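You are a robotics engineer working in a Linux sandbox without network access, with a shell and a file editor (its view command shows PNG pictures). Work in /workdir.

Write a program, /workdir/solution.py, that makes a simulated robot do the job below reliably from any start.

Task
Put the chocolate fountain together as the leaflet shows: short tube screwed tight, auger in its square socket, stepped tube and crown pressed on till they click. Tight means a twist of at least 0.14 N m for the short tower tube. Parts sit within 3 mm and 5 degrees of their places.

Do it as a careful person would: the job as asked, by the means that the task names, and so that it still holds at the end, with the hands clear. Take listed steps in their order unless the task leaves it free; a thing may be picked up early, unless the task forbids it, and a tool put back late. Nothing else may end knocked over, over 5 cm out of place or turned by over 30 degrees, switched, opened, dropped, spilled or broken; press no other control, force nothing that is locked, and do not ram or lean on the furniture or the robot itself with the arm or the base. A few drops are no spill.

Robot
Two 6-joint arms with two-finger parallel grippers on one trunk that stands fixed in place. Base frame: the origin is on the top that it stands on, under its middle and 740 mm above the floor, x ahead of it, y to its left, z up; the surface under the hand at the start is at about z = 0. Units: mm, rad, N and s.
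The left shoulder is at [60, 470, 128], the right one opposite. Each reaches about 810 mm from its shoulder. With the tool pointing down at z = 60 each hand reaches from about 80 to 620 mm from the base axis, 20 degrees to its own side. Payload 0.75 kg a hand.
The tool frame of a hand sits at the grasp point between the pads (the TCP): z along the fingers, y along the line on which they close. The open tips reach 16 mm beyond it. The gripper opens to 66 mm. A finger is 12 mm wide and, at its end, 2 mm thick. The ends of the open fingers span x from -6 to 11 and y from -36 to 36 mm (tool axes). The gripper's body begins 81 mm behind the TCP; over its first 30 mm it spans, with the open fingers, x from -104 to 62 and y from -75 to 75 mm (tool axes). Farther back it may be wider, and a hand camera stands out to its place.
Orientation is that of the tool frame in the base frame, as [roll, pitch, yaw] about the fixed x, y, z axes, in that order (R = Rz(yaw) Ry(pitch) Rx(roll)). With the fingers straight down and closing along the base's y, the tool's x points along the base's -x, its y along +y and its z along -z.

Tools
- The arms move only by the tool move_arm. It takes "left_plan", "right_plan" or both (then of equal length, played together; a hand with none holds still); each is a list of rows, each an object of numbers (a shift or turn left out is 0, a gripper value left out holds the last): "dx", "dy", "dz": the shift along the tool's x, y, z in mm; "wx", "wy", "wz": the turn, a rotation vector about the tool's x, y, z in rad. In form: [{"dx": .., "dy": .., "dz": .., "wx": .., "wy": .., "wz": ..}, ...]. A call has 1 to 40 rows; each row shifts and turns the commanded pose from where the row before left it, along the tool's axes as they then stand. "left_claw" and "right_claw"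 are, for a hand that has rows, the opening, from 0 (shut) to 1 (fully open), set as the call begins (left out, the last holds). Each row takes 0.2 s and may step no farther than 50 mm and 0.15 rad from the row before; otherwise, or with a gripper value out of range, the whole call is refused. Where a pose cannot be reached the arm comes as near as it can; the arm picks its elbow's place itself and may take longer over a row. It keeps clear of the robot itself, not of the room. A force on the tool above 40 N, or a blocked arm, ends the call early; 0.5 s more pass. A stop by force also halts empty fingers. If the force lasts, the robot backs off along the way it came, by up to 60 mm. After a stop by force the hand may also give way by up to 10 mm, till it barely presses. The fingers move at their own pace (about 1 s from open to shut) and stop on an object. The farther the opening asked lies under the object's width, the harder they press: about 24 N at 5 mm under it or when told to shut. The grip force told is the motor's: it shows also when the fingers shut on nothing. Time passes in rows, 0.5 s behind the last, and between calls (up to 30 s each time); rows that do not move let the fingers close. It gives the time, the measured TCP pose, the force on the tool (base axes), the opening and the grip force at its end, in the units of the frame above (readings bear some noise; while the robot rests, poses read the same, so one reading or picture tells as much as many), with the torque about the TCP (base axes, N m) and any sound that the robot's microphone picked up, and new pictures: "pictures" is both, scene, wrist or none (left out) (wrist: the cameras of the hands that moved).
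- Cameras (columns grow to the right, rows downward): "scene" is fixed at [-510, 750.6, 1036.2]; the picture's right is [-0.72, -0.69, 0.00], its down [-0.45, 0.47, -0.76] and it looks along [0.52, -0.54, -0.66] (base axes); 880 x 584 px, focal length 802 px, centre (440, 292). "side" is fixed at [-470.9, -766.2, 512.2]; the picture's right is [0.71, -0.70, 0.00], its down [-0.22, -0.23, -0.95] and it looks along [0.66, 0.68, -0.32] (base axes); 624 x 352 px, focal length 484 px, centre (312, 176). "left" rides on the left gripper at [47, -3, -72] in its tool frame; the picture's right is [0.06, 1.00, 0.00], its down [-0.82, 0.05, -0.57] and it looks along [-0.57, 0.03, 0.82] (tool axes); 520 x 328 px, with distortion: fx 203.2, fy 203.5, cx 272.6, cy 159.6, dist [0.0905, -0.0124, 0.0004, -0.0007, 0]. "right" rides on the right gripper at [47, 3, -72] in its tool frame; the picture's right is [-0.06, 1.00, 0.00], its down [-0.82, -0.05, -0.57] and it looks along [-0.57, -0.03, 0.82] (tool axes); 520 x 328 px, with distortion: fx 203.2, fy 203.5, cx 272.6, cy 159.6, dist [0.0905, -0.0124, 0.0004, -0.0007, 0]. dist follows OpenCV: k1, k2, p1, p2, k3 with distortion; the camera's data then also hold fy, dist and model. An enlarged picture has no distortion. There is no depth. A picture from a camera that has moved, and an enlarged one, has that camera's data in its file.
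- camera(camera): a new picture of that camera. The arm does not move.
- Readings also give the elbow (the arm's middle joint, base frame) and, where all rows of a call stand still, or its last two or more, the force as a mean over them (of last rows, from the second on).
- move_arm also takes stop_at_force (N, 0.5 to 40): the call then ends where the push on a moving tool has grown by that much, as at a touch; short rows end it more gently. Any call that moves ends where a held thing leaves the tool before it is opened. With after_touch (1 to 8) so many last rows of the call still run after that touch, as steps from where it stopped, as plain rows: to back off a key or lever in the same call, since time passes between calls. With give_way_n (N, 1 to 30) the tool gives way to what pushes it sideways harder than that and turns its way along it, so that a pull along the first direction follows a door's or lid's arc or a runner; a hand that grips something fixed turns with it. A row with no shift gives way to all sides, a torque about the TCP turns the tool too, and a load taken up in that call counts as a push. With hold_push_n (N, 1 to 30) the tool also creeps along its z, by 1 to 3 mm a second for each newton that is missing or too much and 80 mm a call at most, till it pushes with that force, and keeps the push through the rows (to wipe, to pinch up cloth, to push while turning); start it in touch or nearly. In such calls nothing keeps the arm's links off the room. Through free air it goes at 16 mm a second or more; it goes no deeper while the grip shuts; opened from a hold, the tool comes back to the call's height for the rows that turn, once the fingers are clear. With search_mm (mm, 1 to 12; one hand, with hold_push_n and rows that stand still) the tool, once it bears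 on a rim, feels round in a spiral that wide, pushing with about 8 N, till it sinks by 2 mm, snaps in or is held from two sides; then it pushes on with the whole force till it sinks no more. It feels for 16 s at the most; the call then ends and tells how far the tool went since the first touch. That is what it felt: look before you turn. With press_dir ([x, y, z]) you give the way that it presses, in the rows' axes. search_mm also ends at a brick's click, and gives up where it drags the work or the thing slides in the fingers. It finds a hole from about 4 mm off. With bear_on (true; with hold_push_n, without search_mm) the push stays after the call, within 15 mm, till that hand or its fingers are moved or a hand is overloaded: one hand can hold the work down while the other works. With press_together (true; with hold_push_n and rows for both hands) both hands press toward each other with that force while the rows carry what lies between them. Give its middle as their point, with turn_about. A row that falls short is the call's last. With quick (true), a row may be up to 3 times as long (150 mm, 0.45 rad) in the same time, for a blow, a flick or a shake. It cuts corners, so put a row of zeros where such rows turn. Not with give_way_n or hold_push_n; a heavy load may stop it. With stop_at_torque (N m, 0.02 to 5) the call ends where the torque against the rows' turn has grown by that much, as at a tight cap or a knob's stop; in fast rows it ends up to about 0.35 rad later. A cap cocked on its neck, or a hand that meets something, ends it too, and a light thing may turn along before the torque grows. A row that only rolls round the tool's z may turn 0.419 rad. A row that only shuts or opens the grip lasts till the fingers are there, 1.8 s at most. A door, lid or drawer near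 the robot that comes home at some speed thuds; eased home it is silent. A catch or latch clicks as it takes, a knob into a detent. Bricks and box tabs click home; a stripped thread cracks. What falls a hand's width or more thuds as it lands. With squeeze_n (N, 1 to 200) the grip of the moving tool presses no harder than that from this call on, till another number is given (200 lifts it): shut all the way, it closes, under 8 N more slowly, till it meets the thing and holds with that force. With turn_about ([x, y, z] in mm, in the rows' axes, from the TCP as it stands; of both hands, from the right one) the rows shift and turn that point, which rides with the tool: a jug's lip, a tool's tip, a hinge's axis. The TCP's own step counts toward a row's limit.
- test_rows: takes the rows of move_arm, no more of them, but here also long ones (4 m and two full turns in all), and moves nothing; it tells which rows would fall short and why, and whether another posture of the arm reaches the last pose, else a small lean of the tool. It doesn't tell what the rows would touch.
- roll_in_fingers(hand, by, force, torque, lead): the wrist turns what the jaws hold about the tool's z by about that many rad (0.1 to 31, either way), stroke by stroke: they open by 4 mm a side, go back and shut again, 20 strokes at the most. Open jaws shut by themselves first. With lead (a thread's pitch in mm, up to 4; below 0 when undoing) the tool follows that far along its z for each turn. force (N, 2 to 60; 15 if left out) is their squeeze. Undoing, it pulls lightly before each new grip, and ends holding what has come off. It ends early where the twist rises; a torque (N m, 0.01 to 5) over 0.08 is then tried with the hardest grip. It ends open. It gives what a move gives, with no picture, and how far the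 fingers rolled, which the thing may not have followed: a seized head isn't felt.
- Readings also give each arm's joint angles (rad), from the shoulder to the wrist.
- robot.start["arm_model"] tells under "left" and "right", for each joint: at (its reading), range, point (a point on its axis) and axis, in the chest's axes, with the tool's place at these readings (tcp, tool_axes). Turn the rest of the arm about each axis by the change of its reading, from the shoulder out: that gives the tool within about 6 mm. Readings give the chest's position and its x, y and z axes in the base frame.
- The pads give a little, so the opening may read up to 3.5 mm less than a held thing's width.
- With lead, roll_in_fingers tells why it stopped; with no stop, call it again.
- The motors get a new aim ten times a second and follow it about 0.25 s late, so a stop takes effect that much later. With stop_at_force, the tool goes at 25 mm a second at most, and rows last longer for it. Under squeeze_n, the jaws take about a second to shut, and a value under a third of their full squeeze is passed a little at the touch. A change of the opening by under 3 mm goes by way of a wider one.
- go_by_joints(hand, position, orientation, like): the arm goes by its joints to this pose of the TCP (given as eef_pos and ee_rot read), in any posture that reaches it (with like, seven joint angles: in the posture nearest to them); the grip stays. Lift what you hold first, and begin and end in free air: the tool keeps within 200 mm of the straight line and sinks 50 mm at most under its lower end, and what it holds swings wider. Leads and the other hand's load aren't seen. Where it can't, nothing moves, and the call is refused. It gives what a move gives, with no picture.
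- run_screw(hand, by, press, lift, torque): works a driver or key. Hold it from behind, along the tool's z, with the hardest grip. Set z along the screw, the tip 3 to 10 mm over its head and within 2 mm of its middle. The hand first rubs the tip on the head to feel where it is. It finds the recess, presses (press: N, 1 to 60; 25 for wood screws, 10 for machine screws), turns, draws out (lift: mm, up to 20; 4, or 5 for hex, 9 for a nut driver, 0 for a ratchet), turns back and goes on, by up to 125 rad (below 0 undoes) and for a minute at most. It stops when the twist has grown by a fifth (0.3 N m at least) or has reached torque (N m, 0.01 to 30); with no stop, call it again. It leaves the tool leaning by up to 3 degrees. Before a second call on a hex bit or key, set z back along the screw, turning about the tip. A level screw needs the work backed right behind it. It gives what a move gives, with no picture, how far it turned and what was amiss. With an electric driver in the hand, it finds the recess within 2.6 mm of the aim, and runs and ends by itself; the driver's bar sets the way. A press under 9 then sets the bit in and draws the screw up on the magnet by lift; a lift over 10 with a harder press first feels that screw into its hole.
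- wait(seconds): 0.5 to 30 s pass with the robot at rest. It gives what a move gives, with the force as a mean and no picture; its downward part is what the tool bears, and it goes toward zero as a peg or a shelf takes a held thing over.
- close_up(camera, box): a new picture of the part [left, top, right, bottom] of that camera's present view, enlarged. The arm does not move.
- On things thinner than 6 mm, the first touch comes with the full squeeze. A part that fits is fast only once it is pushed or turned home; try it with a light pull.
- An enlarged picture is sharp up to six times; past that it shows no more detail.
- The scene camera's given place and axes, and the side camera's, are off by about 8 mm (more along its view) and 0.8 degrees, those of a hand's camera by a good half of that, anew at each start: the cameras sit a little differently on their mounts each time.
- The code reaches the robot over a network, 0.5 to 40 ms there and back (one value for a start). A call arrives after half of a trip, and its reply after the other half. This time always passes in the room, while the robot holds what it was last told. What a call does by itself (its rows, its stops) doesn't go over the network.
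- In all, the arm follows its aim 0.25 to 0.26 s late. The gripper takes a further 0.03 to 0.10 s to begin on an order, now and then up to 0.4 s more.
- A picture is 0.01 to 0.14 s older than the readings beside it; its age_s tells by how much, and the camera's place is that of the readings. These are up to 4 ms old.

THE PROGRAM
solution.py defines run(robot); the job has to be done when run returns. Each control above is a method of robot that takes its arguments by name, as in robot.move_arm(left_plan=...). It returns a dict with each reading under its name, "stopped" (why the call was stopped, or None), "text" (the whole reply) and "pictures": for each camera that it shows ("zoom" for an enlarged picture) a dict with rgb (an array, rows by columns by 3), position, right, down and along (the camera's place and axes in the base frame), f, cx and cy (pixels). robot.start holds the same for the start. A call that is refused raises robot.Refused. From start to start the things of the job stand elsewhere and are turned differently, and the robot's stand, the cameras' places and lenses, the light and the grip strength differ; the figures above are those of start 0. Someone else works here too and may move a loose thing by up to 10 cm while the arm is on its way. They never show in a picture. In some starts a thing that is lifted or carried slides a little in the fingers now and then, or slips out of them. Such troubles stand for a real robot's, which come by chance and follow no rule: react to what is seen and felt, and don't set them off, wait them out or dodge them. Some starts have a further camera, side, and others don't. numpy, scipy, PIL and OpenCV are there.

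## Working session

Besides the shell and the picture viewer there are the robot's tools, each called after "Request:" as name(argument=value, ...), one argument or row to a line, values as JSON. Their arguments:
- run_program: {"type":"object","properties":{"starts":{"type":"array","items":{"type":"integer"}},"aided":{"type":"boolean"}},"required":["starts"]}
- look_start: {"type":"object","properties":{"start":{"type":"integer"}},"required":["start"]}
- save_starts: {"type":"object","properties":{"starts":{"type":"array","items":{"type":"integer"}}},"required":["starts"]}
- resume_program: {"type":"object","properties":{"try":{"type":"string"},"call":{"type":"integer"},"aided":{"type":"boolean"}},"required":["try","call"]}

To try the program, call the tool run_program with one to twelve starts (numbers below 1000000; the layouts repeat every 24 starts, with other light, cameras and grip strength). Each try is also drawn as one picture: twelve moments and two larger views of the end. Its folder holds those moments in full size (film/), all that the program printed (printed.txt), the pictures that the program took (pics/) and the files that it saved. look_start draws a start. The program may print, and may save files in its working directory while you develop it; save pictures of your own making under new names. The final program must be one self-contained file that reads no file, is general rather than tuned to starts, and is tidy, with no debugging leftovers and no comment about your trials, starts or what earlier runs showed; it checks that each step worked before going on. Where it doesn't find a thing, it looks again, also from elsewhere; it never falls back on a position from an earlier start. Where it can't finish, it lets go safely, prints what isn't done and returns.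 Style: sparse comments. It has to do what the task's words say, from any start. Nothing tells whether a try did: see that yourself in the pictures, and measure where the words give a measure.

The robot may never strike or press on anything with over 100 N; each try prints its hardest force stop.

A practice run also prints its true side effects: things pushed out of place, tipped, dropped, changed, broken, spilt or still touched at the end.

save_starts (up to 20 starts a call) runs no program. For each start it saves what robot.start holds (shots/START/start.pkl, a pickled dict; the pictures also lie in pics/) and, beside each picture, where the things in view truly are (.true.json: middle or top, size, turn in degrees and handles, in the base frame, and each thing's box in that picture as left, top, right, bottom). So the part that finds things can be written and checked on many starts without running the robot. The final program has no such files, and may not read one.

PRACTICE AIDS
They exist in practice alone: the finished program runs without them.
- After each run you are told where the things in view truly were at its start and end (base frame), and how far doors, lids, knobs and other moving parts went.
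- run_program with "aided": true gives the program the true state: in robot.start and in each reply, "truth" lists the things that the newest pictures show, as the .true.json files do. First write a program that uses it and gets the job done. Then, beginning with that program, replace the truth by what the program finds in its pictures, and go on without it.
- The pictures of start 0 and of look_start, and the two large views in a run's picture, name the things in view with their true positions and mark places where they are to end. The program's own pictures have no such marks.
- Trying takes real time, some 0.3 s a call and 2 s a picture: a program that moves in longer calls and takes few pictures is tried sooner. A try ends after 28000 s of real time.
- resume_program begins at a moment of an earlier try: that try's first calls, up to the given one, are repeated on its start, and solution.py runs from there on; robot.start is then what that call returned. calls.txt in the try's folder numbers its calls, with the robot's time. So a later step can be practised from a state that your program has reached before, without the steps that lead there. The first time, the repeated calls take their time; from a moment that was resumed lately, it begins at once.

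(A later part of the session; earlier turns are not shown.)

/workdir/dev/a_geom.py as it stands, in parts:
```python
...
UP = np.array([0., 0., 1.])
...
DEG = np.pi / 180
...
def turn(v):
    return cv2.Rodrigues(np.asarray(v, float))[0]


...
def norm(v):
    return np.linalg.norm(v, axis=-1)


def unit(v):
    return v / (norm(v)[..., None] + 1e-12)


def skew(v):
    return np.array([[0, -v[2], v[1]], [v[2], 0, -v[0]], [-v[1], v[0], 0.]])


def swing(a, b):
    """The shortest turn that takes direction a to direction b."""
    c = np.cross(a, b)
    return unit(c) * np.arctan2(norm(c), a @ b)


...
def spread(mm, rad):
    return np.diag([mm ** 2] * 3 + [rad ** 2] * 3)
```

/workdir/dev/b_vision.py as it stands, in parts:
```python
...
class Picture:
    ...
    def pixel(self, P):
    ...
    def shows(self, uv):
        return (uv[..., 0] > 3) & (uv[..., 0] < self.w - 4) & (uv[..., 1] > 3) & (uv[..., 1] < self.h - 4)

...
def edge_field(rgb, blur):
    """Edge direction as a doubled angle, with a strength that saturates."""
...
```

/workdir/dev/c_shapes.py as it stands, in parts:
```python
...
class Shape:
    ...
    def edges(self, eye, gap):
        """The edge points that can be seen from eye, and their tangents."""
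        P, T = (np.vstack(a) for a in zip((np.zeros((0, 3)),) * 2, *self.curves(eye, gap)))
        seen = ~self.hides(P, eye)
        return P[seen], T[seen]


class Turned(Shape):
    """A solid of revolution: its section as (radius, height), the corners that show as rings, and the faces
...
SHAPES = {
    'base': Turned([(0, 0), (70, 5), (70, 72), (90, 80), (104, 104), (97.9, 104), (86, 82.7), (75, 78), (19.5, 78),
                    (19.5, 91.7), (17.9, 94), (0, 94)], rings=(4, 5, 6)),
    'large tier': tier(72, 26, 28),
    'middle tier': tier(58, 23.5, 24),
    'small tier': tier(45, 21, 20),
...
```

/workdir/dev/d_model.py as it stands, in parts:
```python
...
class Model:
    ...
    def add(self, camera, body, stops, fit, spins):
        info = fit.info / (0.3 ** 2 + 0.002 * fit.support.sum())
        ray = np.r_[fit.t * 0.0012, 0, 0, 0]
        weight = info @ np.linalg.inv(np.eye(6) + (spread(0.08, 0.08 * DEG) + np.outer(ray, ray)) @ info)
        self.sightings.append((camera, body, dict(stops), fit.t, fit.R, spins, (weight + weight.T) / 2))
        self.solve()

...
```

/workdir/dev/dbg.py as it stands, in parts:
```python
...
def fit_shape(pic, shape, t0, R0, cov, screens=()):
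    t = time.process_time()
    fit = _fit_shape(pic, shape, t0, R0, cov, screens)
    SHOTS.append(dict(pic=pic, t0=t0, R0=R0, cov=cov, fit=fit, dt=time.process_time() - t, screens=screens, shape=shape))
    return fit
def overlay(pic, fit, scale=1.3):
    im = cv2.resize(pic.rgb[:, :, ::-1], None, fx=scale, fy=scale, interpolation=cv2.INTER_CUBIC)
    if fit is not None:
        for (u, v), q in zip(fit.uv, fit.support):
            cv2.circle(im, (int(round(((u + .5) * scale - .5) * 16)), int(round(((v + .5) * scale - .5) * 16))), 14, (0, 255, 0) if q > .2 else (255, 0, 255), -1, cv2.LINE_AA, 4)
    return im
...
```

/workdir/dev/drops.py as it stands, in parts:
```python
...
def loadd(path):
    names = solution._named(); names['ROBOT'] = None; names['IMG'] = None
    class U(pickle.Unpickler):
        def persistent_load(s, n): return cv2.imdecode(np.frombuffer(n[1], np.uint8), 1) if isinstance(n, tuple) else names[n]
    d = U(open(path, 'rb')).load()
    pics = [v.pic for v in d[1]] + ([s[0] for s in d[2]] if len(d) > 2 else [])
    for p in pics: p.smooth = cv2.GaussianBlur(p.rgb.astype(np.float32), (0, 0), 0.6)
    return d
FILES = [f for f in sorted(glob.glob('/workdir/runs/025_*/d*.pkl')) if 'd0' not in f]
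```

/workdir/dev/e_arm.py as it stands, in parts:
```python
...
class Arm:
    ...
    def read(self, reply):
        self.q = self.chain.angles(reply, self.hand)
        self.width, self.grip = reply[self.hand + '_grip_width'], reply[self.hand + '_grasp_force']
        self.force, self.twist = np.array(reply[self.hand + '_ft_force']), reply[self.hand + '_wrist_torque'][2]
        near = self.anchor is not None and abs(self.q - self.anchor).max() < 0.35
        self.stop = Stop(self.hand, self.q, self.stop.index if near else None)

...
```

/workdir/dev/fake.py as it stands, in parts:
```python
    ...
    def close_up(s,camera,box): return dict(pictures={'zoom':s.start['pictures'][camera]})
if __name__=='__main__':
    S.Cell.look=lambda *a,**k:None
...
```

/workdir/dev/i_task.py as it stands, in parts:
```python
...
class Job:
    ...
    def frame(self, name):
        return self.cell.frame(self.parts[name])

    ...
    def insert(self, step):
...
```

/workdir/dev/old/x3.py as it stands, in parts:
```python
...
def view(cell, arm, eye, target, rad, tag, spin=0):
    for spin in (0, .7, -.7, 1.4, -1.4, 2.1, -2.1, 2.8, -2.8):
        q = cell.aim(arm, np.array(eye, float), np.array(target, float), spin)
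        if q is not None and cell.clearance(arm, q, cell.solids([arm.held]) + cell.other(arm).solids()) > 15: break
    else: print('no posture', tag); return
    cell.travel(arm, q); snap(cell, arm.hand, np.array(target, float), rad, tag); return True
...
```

```bash
cd /workdir/dev; cat dbg.py x11.py x13.py x14.py drops.py ck.sh lg.sh off.py; nproc; free -g
```

```text
# ---- development only
import pickle, time, os, io, traceback
np.set_printoptions(precision=2, suppress=True, linewidth=200)
LOGF = open('log.txt', 'w', buffering=1)
def log(*a): print(*a, file=LOGF)
TRUE = {'base': 'fountain base', 'large tier': 'large fountain tier', 'middle tier': 'middle fountain tier', 'small tier': 'small fountain tier', 'crown': 'fountain crown', 'short tube': 'short tower tube', 'stepped tube': 'stepped tower tube', 'stand': 'auger stand', 'auger': 'fountain auger'}
SHOTS, RECORD, LAST, NCALL = [], [], {}, [0]
class Spy:
    def __init__(s, robot): s._r = robot; s.start = robot.start; s.Refused = robot.Refused
    def __getattr__(s, name):
        def f(**k):
            NCALL[0] += 1; r = getattr(s._r, name)(**k)
            if r.get('truth') is not None: LAST['truth'] = {t['name']: t for t in r['truth']}
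            extra = [l for l in r['text'].split('\n') if not l.startswith(('time_s', 'left_', 'right_', 'chest')) and 'joints allow' not in l]
            if name not in ('camera', 'close_up') and (extra or set(k) - {'left_plan', 'right_plan'}): log('    >', NCALL[0], name, {a: b for a, b in k.items() if 'plan' not in a}, ' | '.join(extra)[:500], 'w', r.get('left_grip_width'), r.get('right_grip_width'))
            LAST['reply'] = r
            if 'heard' in r['text']: log('   HEARD', repr(r.get('heard')))
            return r
        return f
_fit_shape = fit_shape
def fit_shape(pic, shape, t0, R0, cov, screens=()):
    t = time.process_time()
    fit = _fit_shape(pic, shape, t0, R0, cov, screens)
    SHOTS.append(dict(pic=pic, t0=t0, R0=R0, cov=cov, fit=fit, dt=time.process_time() - t, screens=screens, shape=shape))
    return fit
def overlay(pic, fit, scale=1.3):
    im = cv2.resize(pic.rgb[:, :, ::-1], None, fx=scale, fy=scale, interpolation=cv2.INTER_CUBIC)
    if fit is not None:
        for (u, v), q in zip(fit.uv, fit.support):
            cv2.circle(im, (int(round(((u + .5) * scale - .5) * 16)), int(round(((v + .5) * scale - .5) * 16))), 14, (0, 255, 0) if q > .2 else (255, 0, 255), -1, cv2.LINE_AA, 4)
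    return im
_look = Cell.look
def look(self, camera, body, *a, **k):
    SHOTS.clear()
    name = ([m for m, s in SHAPES.items() if s is body.shape] + ['?'])[0]
    ok = _look(self, camera, body, *a, **k)
    if SHOTS:
        s = max(SHOTS, key=lambda s: s['fit'].quality if s['fit'] else 0); f = s['fit']; i = NCALL[0]
        os.makedirs('fits', exist_ok=True)
        cv2.imwrite(f'fits/{i:03d}_{camera}_{name.replace(" ", "")}.jpg', overlay(s['pic'], f), [1, 85])
        c = self.frame(self.model.cameras[camera]); b = self.frame(body); pic = s['pic']
        RECORD.append(dict(call=i, camera=camera, name=name, hand=body.hand, data=dict(f=pic.f[0], cx=pic.c[0] + .5, cy=pic.c[1] + .5), jpg=cv2.imencode('.jpg', pic.rgb, [1, 97])[1], t0=s['t0'], R0=s['R0'], cov=s['cov'], cam=(c.p, c.R), body=(b.p, b.R), ok=ok,
                           fit=f and (f.t, f.R, f.quality), arms={h: (a.q, a.width, a.pose()[:2]) for h, a in self.arms.items()},
                           screens=[(SOLID_NAMES.get(id(sh)), p, R) for sh, p, R in s['screens']]))
        msg = f'  look {i} {camera} {name}{"*" if body.hand else ""} d={norm(s["t0"]):.0f}'
        if f is not None:
            msg += f' q={f.quality:.2f} n={len(f.uv)} moved {f.t - s["t0"]} {np.degrees(norm(swing(f.R[:, 2], s["R0"][:, 2]))):.1f}deg'
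        if len(SHOTS) > 1: msg += ' of ' + str([round(float(s['fit'].quality), 2) for s in SHOTS if s['fit']])
        if ok:
            e, _ = self.model.misfit(self.model.sightings[-1]); msg += f' chi {e @ self.model.sightings[-1][-1] @ e:.0f}'
        else: msg += ' REJECTED'
        t = LAST.get('truth', {}).get(TRUE.get(name))
        if t: msg += f' | true {t["centre"]} tilt {t["tilt"]} off {(b.at(body.shape.height / 2) - t["centre"]).round(1)}'
        log(msg)
    else: log(f'  look {camera} {name}: not in view')
    return ok
Cell.look = look
SOLID_NAMES = {id(s): f'SHAPES[{n!r}]' for n, s in SHAPES.items()}
for n in ('FINGERS[0]', 'FINGERS[1]', 'GRIPPER', 'FOREARM', 'UPPER_ARM', 'ARM_FOOT', 'MAST', 'MAST_FOOT'): SOLID_NAMES[id(eval(n))] = n
_drive = Arm.drive
def drive(self, path, **k):
    r = _drive(self, path, **k); p, R, _ = self.pose(); p1, R1, _ = self.pose(path[-1])
    log(f'  m{NCALL[0]} t={r["time_s"]:.0f} {self.hand} {len(path)} -> {p.round(1)} err {(p - p1).round(1)} rot {np.degrees(norm(rotvec(R @ R1.T))):.1f} F {self.force} w {self.width} {r["stopped"] or ""}')
    return r
Arm.drive = drive
def snap(cell, camera, P=None, rad=None, tag=''):
    c = cell.frame(cell.model.cameras[camera]); lens = cell.lenses[camera]
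    if P is None: d = cell.robot.camera(camera=camera)['pictures'][camera]
    else:
        t = c.R.T @ (P - c.p); uv = lens.pixel(t); size = np.array([lens.w, lens.h]); half = np.maximum(lens.f[0] * rad / t[2], size / 12)
        try: d = cell.robot.close_up(camera=camera, box=np.r_[np.maximum(uv - half, 0), np.minimum(uv + half, size)].round().astype(int).tolist())['pictures']['zoom']
        except cell.robot.Refused as e: log('refused', tag, e); return
    os.makedirs('snaps', exist_ok=True); cv2.imwrite(f'snaps/{NCALL[0]:03d}_{tag}.png', d['rgb'][..., ::-1])
def save_record(cell):
    pickle.dump(dict(record=RECORD, x=cell.model.x, cams={n: cell.model.local(b) for n, b in cell.model.cameras.items()}, parts={n: (cell.frame(b).p, cell.frame(b).R) for n, b in cell.parts.items()}), open('record.pkl', 'wb'))
    for h in HANDS:
        x = cell.model.x[cell.model.errors[h]]; log(h, 'dq', np.degrees(x[:6]), 'dp', x[6:], 'cam', cell.model.local(cell.model.cameras[h])[0], np.degrees(cell.model.x[cell.model.cameras[h].index[3:]]))
    log('cpu', time.process_time(), 'unknowns', len(cell.model.x))
import base64, zlib
def _named():
    g = globals(); d = {n: v for n, v in g.items() if isinstance(v, type) and v.__module__ == Job.__module__}
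    d.update({n: eval(n) for n in SOLID_NAMES.values()}); d['SOCKET'] = SOCKET
    return d
def checkpoint(job, tag, *extra):
    ids = {id(v): n for n, v in _named().items()}; ids[id(job.cell.robot)] = 'ROBOT'
    class P(pickle.Pickler):
        def persistent_id(s, o): return 'IMG' if isinstance(o, np.ndarray) and o.ndim == 3 and o.size > 1e5 else ids.get(id(o))
    b = io.BytesIO(); job.model.factor = None; P(b, 4).dump((job, NCALL[0], extra))
    os.makedirs('ck', exist_ok=True); open(f'ck/{NCALL[0]:04d}_{tag.replace(" ", "")}.txt', 'w').write(base64.b64encode(zlib.compress(b.getvalue())).decode()); log('CHECKPOINT', NCALL[0], tag)
def restore(robot, text):
    names = _named(); names['ROBOT'] = robot; names['IMG'] = None
    class U(pickle.Unpickler):
        def persistent_load(s, n): return names[n]
    job, NCALL[0], extra = U(io.BytesIO(zlib.decompress(base64.b64decode(text)))).load()
    return (job, *extra)
def truth(*names): return ' '.join(f'{n}: {t["centre"]} turn {t.get("yaw")} tilt {t["tilt"]}' for n in names for t in [LAST.get('truth', {}).get(TRUE[n])] if t)


_mount = Job.mount
def mount(self, step):
    self.cell.arms['left'].call(STILL); checkpoint(self, 'before ' + step.name); _mount(self, step)
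Job.mount = mount
def run(robot):
    t0 = time.time(); job = Job(Spy(robot))
    try: job.run(); print('ALL DONE', job.cell.snaps)
    except Exception as e: log(traceback.format_exc()); print('FAILED', repr(e))
    finally: save_record(job.cell); print('real', round(time.time() - t0), 'cpu', round(time.process_time()))


def flats(job, arm, height, reach):
    base = job.frame('base'); R = attitude(arm.chain.bearing(base.p) + 0.5 * np.sign(arm.chain.shoulder[1]), 70 * DEG)
    return base.at(height) - R @ [8 + .319 * reach, 0, 16.3 - .948 * reach], R
def heard(r): return str(r.get('heard') or '')
def hold(job, arm, depth=14):
    cell = job.cell
    p, R = flats(job, arm, 225, 10); back = unit(np.cross(UP, R[:, 1]))
    cell.travel(arm, arm.posture(p + 70 * back + 10 * UP, R), claw=60)
    arm.settle(p + 50 * back, R, 1.5, 3); arm.slide(p, R)
    return heard(arm.slide(*flats(job, arm, 215 - depth, 10), 3, touch=True))
def unhold(job, arm):
    p, R = flats(job, arm, 227, 10); back = unit(np.cross(UP, R[:, 1]))
    h = heard(arm.slide(p, R, touch=True)); arm.slide(p + 80 * back + 10 * UP, R, touch=True); return h
def zs(job, arm):
    job.cell.robot.camera(camera='scene'); t = LAST['truth']
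    return [t[TRUE[n]]['centre'][2] if TRUE[n] in t else None for n in ('stepped tube', 'crown')]
def reset(job, arm, other):
    cell = job.cell; step = STEPS[6]; ev = ['hold:' + hold(job, other)]
    _, pitch, _, az = job.plan
    p, R = job.grip(job.frame('base').at(241 + 26), az, pitch)
    cell.travel(arm, arm.posture(p + 50 * UP, R), claw=66); arm.settle(p, R, 1, 4); arm.call(STILL * 5, claw=0)
    for pull in range(4, 40, 3):
        h = heard(arm.slide(p + pull * UP, R, touch=True))
        if h: ev.append(f'pull{pull}:{h}')
        if arm.pose()[0][2] > p[2] + 8: break
    ev.append('down:' + heard(arm.slide(p + 6 * UP, R, touch=True)) + heard(arm.call(STILL * 5, claw=66)))
    job.withdraw(arm); ev.append('unhold:' + unhold(job, other))
    return ev
def trial(job, arm, other, opening, reach, held):
    cell = job.cell; ev = []
    if held: ev.append('hold:' + hold(job, other))
    cell.travel(arm, arm.posture(*flats(job, arm, 273 + 40, reach)), claw=opening)
    arm.settle(*flats(job, arm, 273 + 9, reach), 1, 4)
    for above in range(3, -20, -3):
        h = heard(arm.slide(*flats(job, arm, 273 + above, reach), 3, touch=True))
        if h: ev.append(f'{above}:{h}')
        if h and cell.snaps >= 2 or 'pop' in h: break
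    ev.append('away:' + heard(arm.slide(*flats(job, arm, 273 + 40, reach), touch=True)))
    if held: ev.append('unhold:' + unhold(job, other))
    for k in range(2):
        if cell.snaps < 2: ev += ['tier:' + hold(job, other), 'untier:' + unhold(job, other)]
    return ev
def latch(self, step):
    arm = self.plan.arm; other = self.cell.other(arm); pass
    for i in range(16):
        v = [(36, 8, 0), (36, 24, 0), (44, 14, 0), (36, 24, 1)][i % 4]
        s0, z0 = self.cell.snaps, zs(self, arm); ev = trial(self, arm, other, *v)
        print(v, s0, z0, [e for e in ev if e[-1] != ':'], self.cell.snaps, zs(self, arm), end=' ')
        print('reset', [e for e in reset(self, arm, other) if e[-1] != ':'])
    raise SystemExit
def run(robot):
    job, = restore(Spy(robot), CK)
    for a in job.cell.arms.values(): a.read(robot.start)
    try: latch(job, STEPS[6])
    except SystemExit: pass


def dump(path, job, *extra):
    ids = {id(v): n for n, v in _named().items()}; ids[id(job.cell.robot)] = 'ROBOT'
    class P(pickle.Pickler):
        def persistent_id(s, o):
            if isinstance(o, np.ndarray) and o.ndim == 3 and o.size > 1e5 and o.shape[2] == 3:
                return ('JPG', cv2.imencode('.jpg', o, [1, 96])[1].tobytes()) if o.dtype == np.uint8 else 'IMG'
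            return ids.get(id(o))
    job.model.factor = None
    with open(path, 'wb') as f: P(f, 4).dump((job, *extra))
_View = View.__init__; VIEWS = []
def vinit(s, *a, **k): _View(s, *a, **k); VIEWS.append(s)
View.__init__ = vinit
def true(job, name):
    for cam in job.cell.fixed + list(HANDS):
        job.cell.robot.camera(camera=cam)
        t = LAST['truth'].get(TRUE[name])
        if t: return t
def run(robot):
    job = Job(Spy(robot)); cell = job.cell; rng = np.random.default_rng(int(abs(robot.start['left_eef_pos'][0]) * 10))
    job.scout.start(); dump('d0.pkl', job, list(VIEWS))
    tower = rng.random() < .5
    if tower:
        for step in STEPS[:2]: job.mount(step)
    for k, step in enumerate(STEPS[2:] if tower else STEPS):
        try:
            job.plan = job.choose(step); arm = job.plan.arm; job.take(step)
            first = step.gates[0]; base = job.frame('base')
            u = rng.uniform(.1, 1.); home = job.home[0]
            at = base.p + (home - base.p) * u * (.6 if tower else 1) + rng.normal(size=3) * [20, 20, 0]
            at[2] = max(rng.uniform(90, 260), job.top() + 15 if norm((at - base.p)[:2]) < 200 else 0)
            p, R = job.upright(arm, at, 0, attitude(job.plan.put, job.plan.pitch * DEG))
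            cell.travel(arm, arm.posture(p, turn(rng.normal(size=3) * .25) @ R))
            arm.slide(arm.pose()[0] + rng.normal(size=3) * [25, 25, 0] + 20 * UP, arm.pose()[1], claw=66, touch=True); arm.call(STILL * 8)
            del cell.parts[step.name]; cell.clear(); VIEWS.clear()
            for c in cell.fixed: View(cell, c)
            for a in cell.arms.values(): job.scout.sweep(a)
            t = true(job, step.name); shots = []
            print(step.name, at.round(), t and (t['centre'], t['tilt']))
            if t and t['centre'][2] > 0:
                c = np.array(t['centre']) + rng.normal(size=3) * [10, 10, 0]
                for a in islice(job.scout.watchers(c, [(150, 420 - c[2]), (110, 380 - c[2])], list(cell.parts.values())), 2):
                    a.fix(); cam = cell.frame(job.model.cameras[a.hand]); lens = cell.lenses[a.hand]; tc = cam.R.T @ (c - cam.p); uv = lens.pixel(tc)
                    half = lens.f[0] * (max(SHAPES[step.name].radius, SHAPES[step.name].height / 2) + 50) / tc[2]; size = np.array([lens.w, lens.h])
                    d = cell.robot.close_up(camera=a.hand, box=np.r_[np.maximum(uv - half, 0), np.minimum(uv + half, size)].round().astype(int).tolist())['pictures']['zoom']
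                    shots.append((Picture(d), cam.p, cam.R, cell.screens(a.hand), c))
                cell.clear()
            dump(f'd{k + 1}.pkl', job, list(VIEWS), shots, step.name, t, at)
            if t:
                r = max(SHAPES[step.name].radius, SHAPES[step.name].height / 2)
                cell.fixtures.append((Turned([(0, 0), (r, 0), (r, t['centre'][2] * 2 if t['centre'][2] < 70 else t['centre'][2] + 40), (0, 60)]), np.array(t['centre']) * [1, 1, 0], EYE))
        except Exception as e:
            log(traceback.format_exc()); print(step.name, repr(e))
            for a in cell.arms.values():
                if a.held: a.call(STILL * 5, claw=66); del cell.parts[step.name]
import sys; sys.dont_write_bytecode=True; sys.path.insert(0,'/workdir')
from solution import *
import solution, glob, pickle
def loadd(path):
    names = solution._named(); names['ROBOT'] = None; names['IMG'] = None
    class U(pickle.Unpickler):
        def persistent_load(s, n): return cv2.imdecode(np.frombuffer(n[1], np.uint8), 1) if isinstance(n, tuple) else names[n]
    d = U(open(path, 'rb')).load()
    pics = [v.pic for v in d[1]] + ([s[0] for s in d[2]] if len(d) > 2 else [])
    for p in pics: p.smooth = cv2.GaussianBlur(p.rgb.astype(np.float32), (0, 0), 0.6)
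    return d
FILES = [f for f in sorted(glob.glob('/workdir/runs/025_*/d*.pkl')) if 'd0' not in f]
#!/bin/bash
# ck.sh RUN NUMBER -> ck.py with the checkpoint
f=$(ls /workdir/runs/$1/ck/$(printf %04d $2)_*); echo "CK = '$(cat $f)'" > /workdir/dev/ck.py; echo $f
#!/bin/bash
# lg.sh RUN : compact log
sed 's/ tilt 0//g; s/moved //; s/; the commanded pose is now the measured one//; s/  */ /g' /workdir/runs/$1/log.txt | grep -v '^ File\|^ [a-z~^]*[~^]'
# offline: load a checkpoint against the built solution
import sys, types; sys.dont_write_bytecode=True; sys.path.insert(0,'/workdir')
from solution import *
import solution, glob
def load(run, n): return solution.restore(object(), open(glob.glob(f'/workdir/runs/{run}/ck/{n:04d}_*')[0]).read())
2
               total        used        free      shared  buff/cache   available
Mem:               3           0           3           0           0           3
Swap:              0           0           0
```

```bash
cd /workdir/dev; mkdir -p old/c6; cp [a-i]_*.py dbg.py old/c6/; cat > /tmp/t0.py <<'E'
import sys; sys.path.insert(0,'/workdir/dev')
from drops import *
for i,f in enumerate(FILES):
    job, views, shots, name, t, at = loadd(f)
    b = job.frame('base').p
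    print(i, f[14:], name, t and (t['centre'], t['tilt'], t.get('yaw')), 'rel', at.round(), 'dist to base', t and round(float(norm((t['centre']-b)[:2]))), 'roll', t and round(float(norm((t['centre']-at)[:2]))), len(views), len(shots))
c = job.cell.arms['left'].chain; print(c.limits, job.cell.arms['right'].chain.limits)
E
python3 /tmp/t0.py
```

```text
0 025_start1/d1.pkl large tier ([318.0, 302.0, 21.0], 180, 14.0) rel [293.  79. 284.] dist to base 305 roll 225 9 2
1 025_start1/d2.pkl stepped tube ([288.0, 50.0, 134.0], 0, 27.0) rel [279.  58. 284.] dist to base 53 roll 12 8 2
2 025_start1/d3.pkl middle tier ([559.0, -208.0, 19.0], 180, 56.0) rel [384. -67. 284.] dist to base 333 roll 224 8 0
3 025_start1/d4.pkl small tier ([334.0, -48.0, 110.0], 22, 129.0) rel [340. -62. 284.] dist to base 59 roll 15 8 1
4 025_start10/d1.pkl short tube ([304.0, -221.0, 25.0], 90, 108.0) rel [211. -93. 119.] dist to base 219 roll 158 7 2
5 025_start10/d2.pkl auger ([330.0, -175.0, 13.0], 90, -125.0) rel [256. -61. 127.] dist to base 176 roll 136 7 2
6 025_start10/d3.pkl large tier ([298.0, 60.0, 124.0], 8, -162.0) rel [301.  60. 119.] dist to base 62 roll 3 8 2
7 025_start10/d5.pkl middle tier ([447.0, -95.0, 19.0], 180, 100.0) rel [392. -75. 196.] dist to base 172 roll 58 9 0
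8 025_start10/d6.pkl small tier ([324.0, -49.0, 109.0], 20, 47.0) rel [332. -87. 172.] dist to base 52 roll 39 9 1
9 025_start2/d1.pkl large tier ([275.0, 296.0, 25.0], 171, -73.0) rel [247.  44. 283.] dist to base 344 roll 254 10 2
10 025_start2/d2.pkl stepped tube ([276.0, 92.0, 21.0], 94, 8.0) rel [278. -23. 283.] dist to base 141 roll 115 9 2
11 025_start2/d3.pkl middle tier ([296.0, -46.0, 149.0], 13, -89.0) rel [301. -61. 283.] dist to base 2 roll 16 9 2
12 025_start2/d4.pkl small tier ([351.0, -154.0, 17.0], 0, -26.0) rel [ 327. -206.  283.] dist to base 119 roll 57 9 2
13 025_start24/d2.pkl auger ([100.0, -117.0, 12.0], 90, 134.0) rel [ 238. -120.  185.] dist to base 230 roll 138 9 2
14 025_start24/d4.pkl stepped tube ([158.0, 78.0, 21.0], 94, 2.0) rel [173. -19. 119.] dist to base 160 roll 99 8 2
15 025_start24/d5.pkl middle tier ([248.0, -200.0, 19.0], 0, -129.0) rel [ 259. -205.  181.] dist to base 205 roll 12 8 2
16 025_start24/d6.pkl small tier ([359.0, -203.0, 17.0], 0, 178.0) rel [ 346. -222.  139.] dist to base 211 roll 24 8 2
17 025_start27/d1.pkl short tube ([222.0, -27.0, 25.0], 90, -157.0) rel [ 209. -152.  238.] dist to base 106 roll 126 8 2
18 025_start27/d3.pkl large tier ([288.0, 187.0, 70.0], 59, -167.0) rel [279. 189. 162.] dist to base 139 roll 9 9 2
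19 025_start27/d4.pkl stepped tube ([144.0, 26.0, 56.0], 0, -40.0) rel [159.  29. 158.] dist to base 153 roll 15 9 2
20 025_start27/d7.pkl crown ([68.0, 172.0, 16.0], 0, 36.0) rel [234. 131. 119.] dist to base 259 roll 171 9 2
21 025_start4/d1.pkl large tier ([300.0, -1.0, 143.0], 27, 123.0) rel [316.  23. 284.] dist to base 2 roll 29 10 2
22 025_start4/d2.pkl stepped tube ([61.0, 224.0, 21.0], 94, -84.0) rel [302. 194. 284.] dist to base 330 roll 243 10 2
23 025_start4/d3.pkl middle tier ([357.0, -175.0, 19.0], 0, -164.0) rel [ 330. -141.  284.] dist to base 182 roll 44 10 2
24 025_start4/d4.pkl small tier ([351.0, -204.0, 36.0], 28, 14.0) rel [ 350. -233.  119.] dist to base 208 roll 29 10 0
25 025_start4/d5.pkl crown ([340.0, -97.0, 25.0], 75, 149.0) rel [186. 168. 193.] dist to base 103 roll 306 10 2
[[-3.05  3.05]
 [-1.82  1.22]
 [ 0.3   3.11]
 [-3.05  3.05]
 [ 0.15  2.2 ]
 [-3.05  3.05]] [[-3.05  3.05]
 [-1.82  1.22]
 [ 0.3   3.11]
 [-3.05  3.05]
 [ 0.15  2.2 ]
 [-3.05  3.05]]
```

```bash
cd /workdir/dev; cat > /tmp/srch.py <<'E'
import sys; sys.path.insert(0,'/workdir/dev')
from drops import *
import time
def whole(s):
    if not isinstance(s, Turned): return s
    d = np.roll(s.section, -1, 0) - s.section; u = unit(d)
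    sharp = (u * np.roll(u, 1, 0)).sum(1) < 0.8
    return Turned(s.section, rings=np.nonzero(sharp)[0], sides=np.nonzero((abs(d[:, 1]) > 2) & ((s.section[:, 0] > 0)))[0])
def whole2(s):
    if not isinstance(s, Turned): return s
    d = np.roll(s.section, -1, 0) - s.section
    return Turned(s.section, rings=sorted({0, *s.rings}), sides=np.nonzero(d[:, 1] > 2)[0] if s.section[0,1] == 0 else ())
TUMBLED = {n: whole2(s) for n, s in SHAPES.items()}
TUMBLED['stepped tube'].rings = (0, 2, 3, 4, 5, 6, 8, 9, 10)
TUMBLED['short tube'].rings = (0, 1, 2, 3, 5, 8, 9)
TUMBLED['crown'].rings = (0, 1, 2, 3, 4, 5, 6, 8)
for n in ('large tier', 'middle tier', 'small tier'): TUMBLED[n].sides = (0, 1, 2, 3)

def guesses(pic, shape, ray, depths, reach, count=16, mm=1.5):
    """Poses in camera axes, at any turn, in which the shape's edges match the picture within reach of the ray."""
    A, middle = turn(swing(UP, unit(ray))), UP * shape.height / 2
    f = np.mean(depths) / mm
    size, reach = int(1.15 * norm(shape.skin - middle).max() * f / min(depths)) + 2, int(reach / mm)
    span = np.arange(-2 * (size + reach), 2 * (size + reach) + 2) / 2 - 0.25
    uv = pic.pixel(np.stack(np.meshgrid(span, span, f), -1)[:, :, 0] @ A.T)
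    level = cv2.remap(pic.smooth, np.float32(uv), None, cv2.INTER_LINEAR, borderMode=cv2.BORDER_REPLICATE)
    field = np.float32(np.dstack(edge_field(level, 1.2)) * pic.shows(uv)[..., None])
    field = cv2.resize(cv2.GaussianBlur(field, (0, 0), 1.2), None, fx=.5, fy=.5, interpolation=cv2.INTER_AREA)
    found = []
    for depth in depths:
        for tilt in np.arange(3, 180, 6) * DEG:
            for roll in (0,) if shape.round else np.arange(3) * 2 * np.pi / 3:
                R = turn([tilt, 0, 0]) @ turn(UP * roll)
                t = depth * UP - R @ middle
                P, T = shape.edges(-R.T @ t, 2 * mm)
                P, T = P @ R.T + t, T @ R.T
                z = (P[:, 0] + 1j * P[:, 1]) / P[:, 2]
                d = T[:, 0] + 1j * T[:, 1] - z * T[:, 2]
                value = -d * d / (abs(d) + 1e-9)
                value /= np.sqrt(abs(value).sum())
                n = int(60 * np.sin(tilt)) + 3
                for spin in np.arange(n) * 2 * np.pi / n:
                    at, v = z * f * np.exp(1j * spin) + size * (1 + 1j), value * np.exp(2j * spin)
                    stencil = np.zeros((2 * size + 1, 2 * size + 1), np.complex64)
                    np.add.at(stencil, (at.imag.round().astype(int), at.real.round().astype(int)), v)
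                    _, score, _, (x, y) = cv2.minMaxLoc(cv2.matchTemplate(field, stencil[..., None].view(np.float32), cv2.TM_CCORR))
                    B = A @ turn(swing(UP, unit(np.array([x - reach, y - reach, f])))) @ turn(UP * spin)
                    found.append((score, B[:, 2] * depth, B @ R))
    poses = []
    for score, c, R in sorted(found, key=lambda h: -h[0]):
        if all(norm((c - c2) * [1, 1, .2]) > 10 or R[:, 2] @ R2[:, 2] < 0.97 for c2, R2 in poses):
            poses.append((c, R))
            if len(poses) == count: break
    return [(c - R @ middle, R) for c, R in poses]

def loose(t, R, shape, side, deep, rad):
    """Covariance of a pose about the shape's middle"""
    ray = unit(t + R[:, 2] * shape.height / 2); C = spread(side, rad); C[:3, :3] += np.outer(ray, ray) * deep ** 2
    J = np.eye(6); J[:3, 3:] = skew(R[:, 2] * shape.height / 2)
    return J @ C @ J.T

if __name__ == '__main__':
  ims = []
  for i in map(int, sys.argv[1:]) if sys.argv[1:] else range(len(FILES)):
    job, views, shots, name, tr, at = loadd(FILES[i]); shape = TUMBLED[name]
    for pic, p, R, screens, c in shots:
        t0 = time.time(); ray = R.T @ (c - p); b = job.frame('base').p
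        zs = (95, 115, 135, 155) if c[2] > 80 else (15, 40, 65)
        depths = [norm(ray) * (p[2] - z) / (p[2] - c[2]) for z in zs]
        G = guesses(pic, shape, ray, depths, 40); t1 = time.time()
        fits = [fit_shape(pic, shape, t, Q, loose(t, Q, shape, 2, 12, .07), screens) for t, Q in G]
        res = sorted([((f.support - .15).sum(), k, f) for k, f in enumerate(fits) if f], key=lambda r: -r[0])
        print(i, name, tr['tilt'], f'{t1 - t0:.0f}+{time.time() - t1:.0f}s', end=' | ')
        for s, k, f in res[:4]:
            e = p + R @ (f.t + f.R[:, 2] * shape.height / 2) - tr['centre']
            print(f'#{k} s{s:.0f} q{f.quality:.2f} e{norm(e):.0f} t{np.degrees(np.arccos((R @ f.R)[2, 2])):.0f}', end=' | ')
        print(flush=True)
        if res: ims.append(cv2.resize(overlay(pic, res[0][2]), (300, 300)))
  while len(ims) % 6: ims.append(ims[0] * 0)
  cv2.imwrite(f'/tmp/s{sys.argv[1] if sys.argv[1:] else ""}.png', np.vstack([np.hstack(ims[k:k + 6]) for k in range(0, len(ims), 6)]))
E
export OMP_NUM_THREADS=1 OPENBLAS_NUM_THREADS=1; (timeout 560 python3 /tmp/srch.py 0 1 3 4 5 6 8 9 10 > /tmp/o1.txt 2>&1 &) ; timeout 560 python3 /tmp/srch.py 11 12 13 14 17 18 19 20 21 25; cat /tmp/o1.txt
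```

```text
11 middle tier 13 67+3s | #0 s120 q0.65 e3 t12 | #3 s54 q0.62 e34 t123 | #9 s52 q0.60 e38 t167 | #1 s44 q0.31 e18 t19 | 
11 middle tier 13 72+2s | #10 s121 q0.63 e3 t12 | #0 s119 q0.62 e3 t12 | #7 s53 q0.38 e6 t11 | #2 s50 q0.60 e37 t141 | 
12 small tier 0 41+3s | #2 s145 q0.68 e3 t0 | #0 s145 q0.68 e3 t0 | #1 s145 q0.68 e3 t0 | #4 s144 q0.68 e3 t0 | 
12 small tier 0 41+3s | #0 s152 q0.67 e3 t0 | #7 s151 q0.67 e3 t0 | #5 s151 q0.67 e3 t0 | #4 s151 q0.67 e3 t0 | 
13 auger 90 194+6s | #1 s155 q0.65 e2 t90 | #0 s143 q0.61 e5 t91 | #2 s139 q0.59 e14 t89 | #3 s138 q0.57 e17 t90 | 
0 large tier 180 57+2s | #0 s131 q0.72 e4 t180 | #10 s130 q0.72 e4 t180 | #3 s104 q0.61 e4 t179 | #11 s104 q0.61 e7 t139 | 
0 large tier 180 58+2s | #1 s133 q0.71 e3 t179 | #4 s133 q0.71 e3 t179 | #8 s132 q0.72 e3 t179 | #9 s110 q0.46 e43 t36 | 
1 stepped tube 0 62+2s | #11 s108 q0.53 e6 t0 | #0 s108 q0.53 e6 t0 | #1 s41 q0.34 e35 t14 | #9 s41 q0.32 e40 t23 | 
1 stepped tube 0 63+2s | #2 s133 q0.62 e5 t0 | #8 s58 q0.40 e17 t10 | #14 s56 q0.35 e13 t51 | #6 s56 q0.44 e32 t33 | 
3 small tier 22 55+2s | #0 s152 q0.74 e5 t22 | #4 s151 q0.74 e5 t22 | #3 s151 q0.74 e5 t22 | #15 s64 q0.43 e5 t15 | 
4 short tube 90 40+4s | #8 s60 q0.38 e2 t90 | #0 s60 q0.38 e2 t90 | #5 s49 q0.32 e45 t101 | #2 s32 q0.27 e16 t80 | 
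4 short tube 90 40+4s | #6 s68 q0.42 e61 t110 | #9 s64 q0.40 e57 t70 | #4 s63 q0.39 e39 t110 | #5 s56 q0.37 e44 t70 | 
```

```bash
cd /workdir/dev; python3 - <<'E'
s=open('/tmp/srch.py').read()
a=s.index("                    stencil = np.zeros"); b=s.index("                    B = A @")
s=s[:a]+"""                    match = (v.conj().astype(np.complex64) @ windows[at.imag.round().astype(int), at.real.round().astype(int)].reshape(len(v), -1)).real
                    score, (y, x) = match.max(), divmod(match.argmax(), 2 * reach + 1)
"""+s[b:]
s=s.replace("    found = []\n","    windows, found = np.lib.stride_tricks.sliding_window_view(field.view(np.complex64)[..., 0], (2 * reach + 1,) * 2), []\n")
s=s.replace("mm=1.5","mm=2.")
s=s.replace("(300, 300)","(330, 330)")
open('/tmp/srch.py','w').write(s)
E
export OMP_NUM_THREADS=1 OPENBLAS_NUM_THREADS=1; (timeout 560 python3 /tmp/srch.py 4 17 0 1 3 5 6 8 9 10 > /tmp/o1.txt 2>&1 &) ; timeout 560 python3 /tmp/srch.py 11 12 13 14 18 19 20 21 22 25; sleep 5; cat /tmp/o1.txt
```

```text
11 middle tier 13 3+2s | #0 s120 q0.65 e3 t12 | #3 s53 q0.61 e34 t123 | #10 s52 q0.60 e38 t167 | #1 s45 q0.32 e18 t19 | 
11 middle tier 13 2+2s | #0 s118 q0.62 e3 t12 | #15 s51 q0.61 e37 t141 | #7 s50 q0.60 e36 t140 | #6 s47 q0.34 e7 t19 | 
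12 small tier 0 2+3s | #10 s146 q0.68 e3 t0 | #2 s145 q0.68 e3 t0 | #1 s145 q0.68 e3 t0 | #0 s144 q0.68 e3 t0 | 
12 small tier 0 2+3s | #0 s152 q0.67 e3 t0 | #3 s152 q0.67 e3 t0 | #2 s150 q0.67 e3 t0 | #10 s94 q0.48 e6 t4 | 
13 auger 90 8+5s | #1 s153 q0.64 e2 t90 | #0 s142 q0.60 e5 t91 | #3 s139 q0.58 e14 t89 | #2 s138 q0.57 e17 t90 | 
13 auger 90 8+5s | #0 s147 q0.62 e2 t90 | #10 s143 q0.61 e8 t90 | #2 s141 q0.61 e4 t91 | #14 s139 q0.60 e4 t90 | 
14 stepped tube 94 2+5s | #6 s33 q0.26 e73 t97 | #0 s30 q0.26 e43 t15 | #2 s25 q0.23 e55 t13 | #1 s22 q0.22 e46 t13 | 
14 stepped tube 94 2+4s | #5 s89 q0.54 e2 t94 | #2 s34 q0.27 e56 t114 | #13 s29 q0.24 e57 t66 | #7 s26 q0.25 e61 t125 | 
18 large tier 59 2+3s | #4 s120 q0.56 e5 t59 | #5 s119 q0.55 e5 t59 | #0 s119 q0.55 e5 t59 | #6 s119 q0.55 e5 t59 | 
18 large tier 59 2+2s | #0 s65 q0.41 e4 t59 | #11 s21 q0.23 e41 t124 | #10 s19 q0.24 e50 t78 | #6 s6 q0.19 e36 t83 | 
19 stepped tube 0 2+2s | #7 s134 q0.63 e5 t0 | #0 s133 q0.63 e5 t0 | #5 s130 q0.62 e5 t0 | #3 s52 q0.35 e32 t10 | 
19 stepped tube 0 2+2s | #1 s102 q0.51 e5 t0 | #4 s102 q0.51 e5 t0 | #2 s43 q0.31 e23 t11 | #9 s34 q0.35 e69 t135 | 
20 crown 0 2+2s | #7 s190 q0.68 e4 t1 | #4 s186 q0.69 e4 t0 | #13 s185 q0.69 e4 t1 | #2 s184 q0.69 e4 t0 | 
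20 crown 0 2+2s | #0 s169 q0.64 e4 t0 | #3 s169 q0.64 e4 t0 | #12 s169 q0.64 e4 t0 | #2 s168 q0.64 e4 t0 | 
21 large tier 27 2+2s | #5 s97 q0.58 e2 t27 | #3 s52 q0.47 e42 t154 | #2 s40 q0.55 e34 t112 | #10 s35 q0.49 e27 t111 | 
21 large tier 27 3+2s | #11 s117 q0.58 e2 t27 | #0 s116 q0.58 e2 t27 | #12 s85 q0.46 e4 t27 | #9 s68 q0.66 e43 t149 | 
22 stepped tube 94 2+4s | #15 s71 q0.49 e4 t94 | #0 s23 q0.24 e76 t144 | #11 s23 q0.24 e70 t134 | #10 s22 q0.24 e55 t128 | 
22 stepped tube 94 2+3s | #1 s49 q0.34 e7 t96 | #7 s20 q0.23 e18 t81 | #14 s19 q0.21 e57 t13 | #13 s17 q0.23 e63 t120 | 
25 crown 75 2+3s | #11 s22 q0.23 e30 t23 | #8 s21 q0.25 e65 t71 | #9 s19 q0.21 e29 t20 | #5 s18 q0.26 e20 t71 | 
25 crown 75 2+2s | #0 s8 q0.18 e50 t69 | #13 s4 q0.17 e55 t109 | #15 s3 q0.20 e55 t111 | #4 s3 q0.17 e33 t65 | 
4 short tube 90 2+4s | #10 s60 q0.38 e2 t90 | #2 s59 q0.37 e2 t90 | #4 s41 q0.31 e29 t101 | #1 s33 q0.27 e48 t101 | 
4 short tube 90 2+4s | #8 s68 q0.42 e62 t110 | #7 s66 q0.41 e61 t70 | #4 s63 q0.39 e39 t110 | #11 s59 q0.39 e42 t110 | 
17 short tube 90 2+4s | #15 s71 q0.41 e61 t104 | #3 s70 q0.53 e41 t76 | #4 s66 q0.54 e38 t76 | #2 s62 q0.37 e50 t105 | 
17 short tube 90 2+3s | #1 s63 q0.57 e25 t77 | #4 s61 q0.39 e52 t77 | #0 s47 q0.35 e54 t103 | #8 s40 q0.32 e53 t104 | 
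0 large tier 180 3+2s | #4 s131 q0.72 e4 t180 | #0 s130 q0.72 e4 t180 | #11 s130 q0.72 e4 t180 | #12 s129 q0.72 e4 t180 | 
0 large tier 180 2+3s | #2 s133 q0.71 e3 t179 | #6 s133 q0.71 e3 t179 | #9 s132 q0.71 e3 t179 | #0 s99 q0.58 e8 t177 | 
1 stepped tube 0 3+2s | #6 s108 q0.53 e6 t0 | #0 s71 q0.41 e13 t1 | #12 s52 q0.33 e23 t6 | #3 s40 q0.34 e36 t13 | 
1 stepped tube 0 3+2s | #2 s133 q0.62 e5 t0 | #8 s59 q0.40 e17 t10 | #11 s58 q0.36 e10 t6 | #3 s38 q0.37 e54 t137 | 
3 small tier 22 3+2s | #0 s151 q0.74 e5 t22 | #2 s150 q0.74 e5 t22 | #4 s62 q0.46 e10 t26 | #1 s55 q0.32 e49 t22 | 
5 auger 90 7+5s | #1 s125 q0.61 e6 t90 | #5 s119 q0.58 e3 t91 | #0 s118 q0.58 e4 t91 | #2 s118 q0.57 e3 t90 | 
5 auger 90 7+4s | #0 s146 q0.60 e5 t91 | #14 s144 q0.59 e6 t90 | #1 s133 q0.56 e3 t89 | #2 s130 q0.55 e2 t90 | 
6 large tier 8 2+3s | #1 s136 q0.58 e4 t7 | #0 s136 q0.58 e4 t7 | #6 s132 q0.59 e4 t8 | #9 s65 q0.38 e9 t12 | 
6 large tier 8 2+2s | #0 s145 q0.61 e4 t8 | #2 s142 q0.62 e4 t8 | #7 s138 q0.61 e4 t8 | #12 s136 q0.61 e4 t8 | 
8 small tier 20 2+2s | #0 s132 q0.65 e3 t20 | #1 s132 q0.66 e3 t20 | #5 s132 q0.65 e3 t20 | #2 s131 q0.65 e3 t20 | 
9 large tier 171 2+2s | #1 s95 q0.58 e9 t171 | #12 s93 q0.58 e9 t171 | #7 s85 q0.54 e8 t170 | #0 s67 q0.37 e7 t31 | 
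9 large tier 171 2+3s | #11 s114 q0.48 e34 t35 | #13 s111 q0.47 e34 t35 | #0 s109 q0.63 e10 t171 | #3 s108 q0.63 e10 t171 | 
10 stepped tube 94 2+3s | #1 s77 q0.46 e3 t93 | #3 s42 q0.32 e14 t76 | #5 s36 q0.27 e6 t85 | #9 s25 q0.24 e54 t77 | 
10 stepped tube 94 2+4s | #6 s70 q0.53 e3 t94 | #12 s23 q0.22 e48 t29 | #3 s23 q0.26 e50 t103 | #2 s20 q0.25 e45 t100 | 
```

```bash
cd /workdir/dev; export OMP_NUM_THREADS=1 OPENBLAS_NUM_THREADS=1; python3 /tmp/srch.py 4 17 14 22 25 9 >/dev/null
```

```text
(no output)
```

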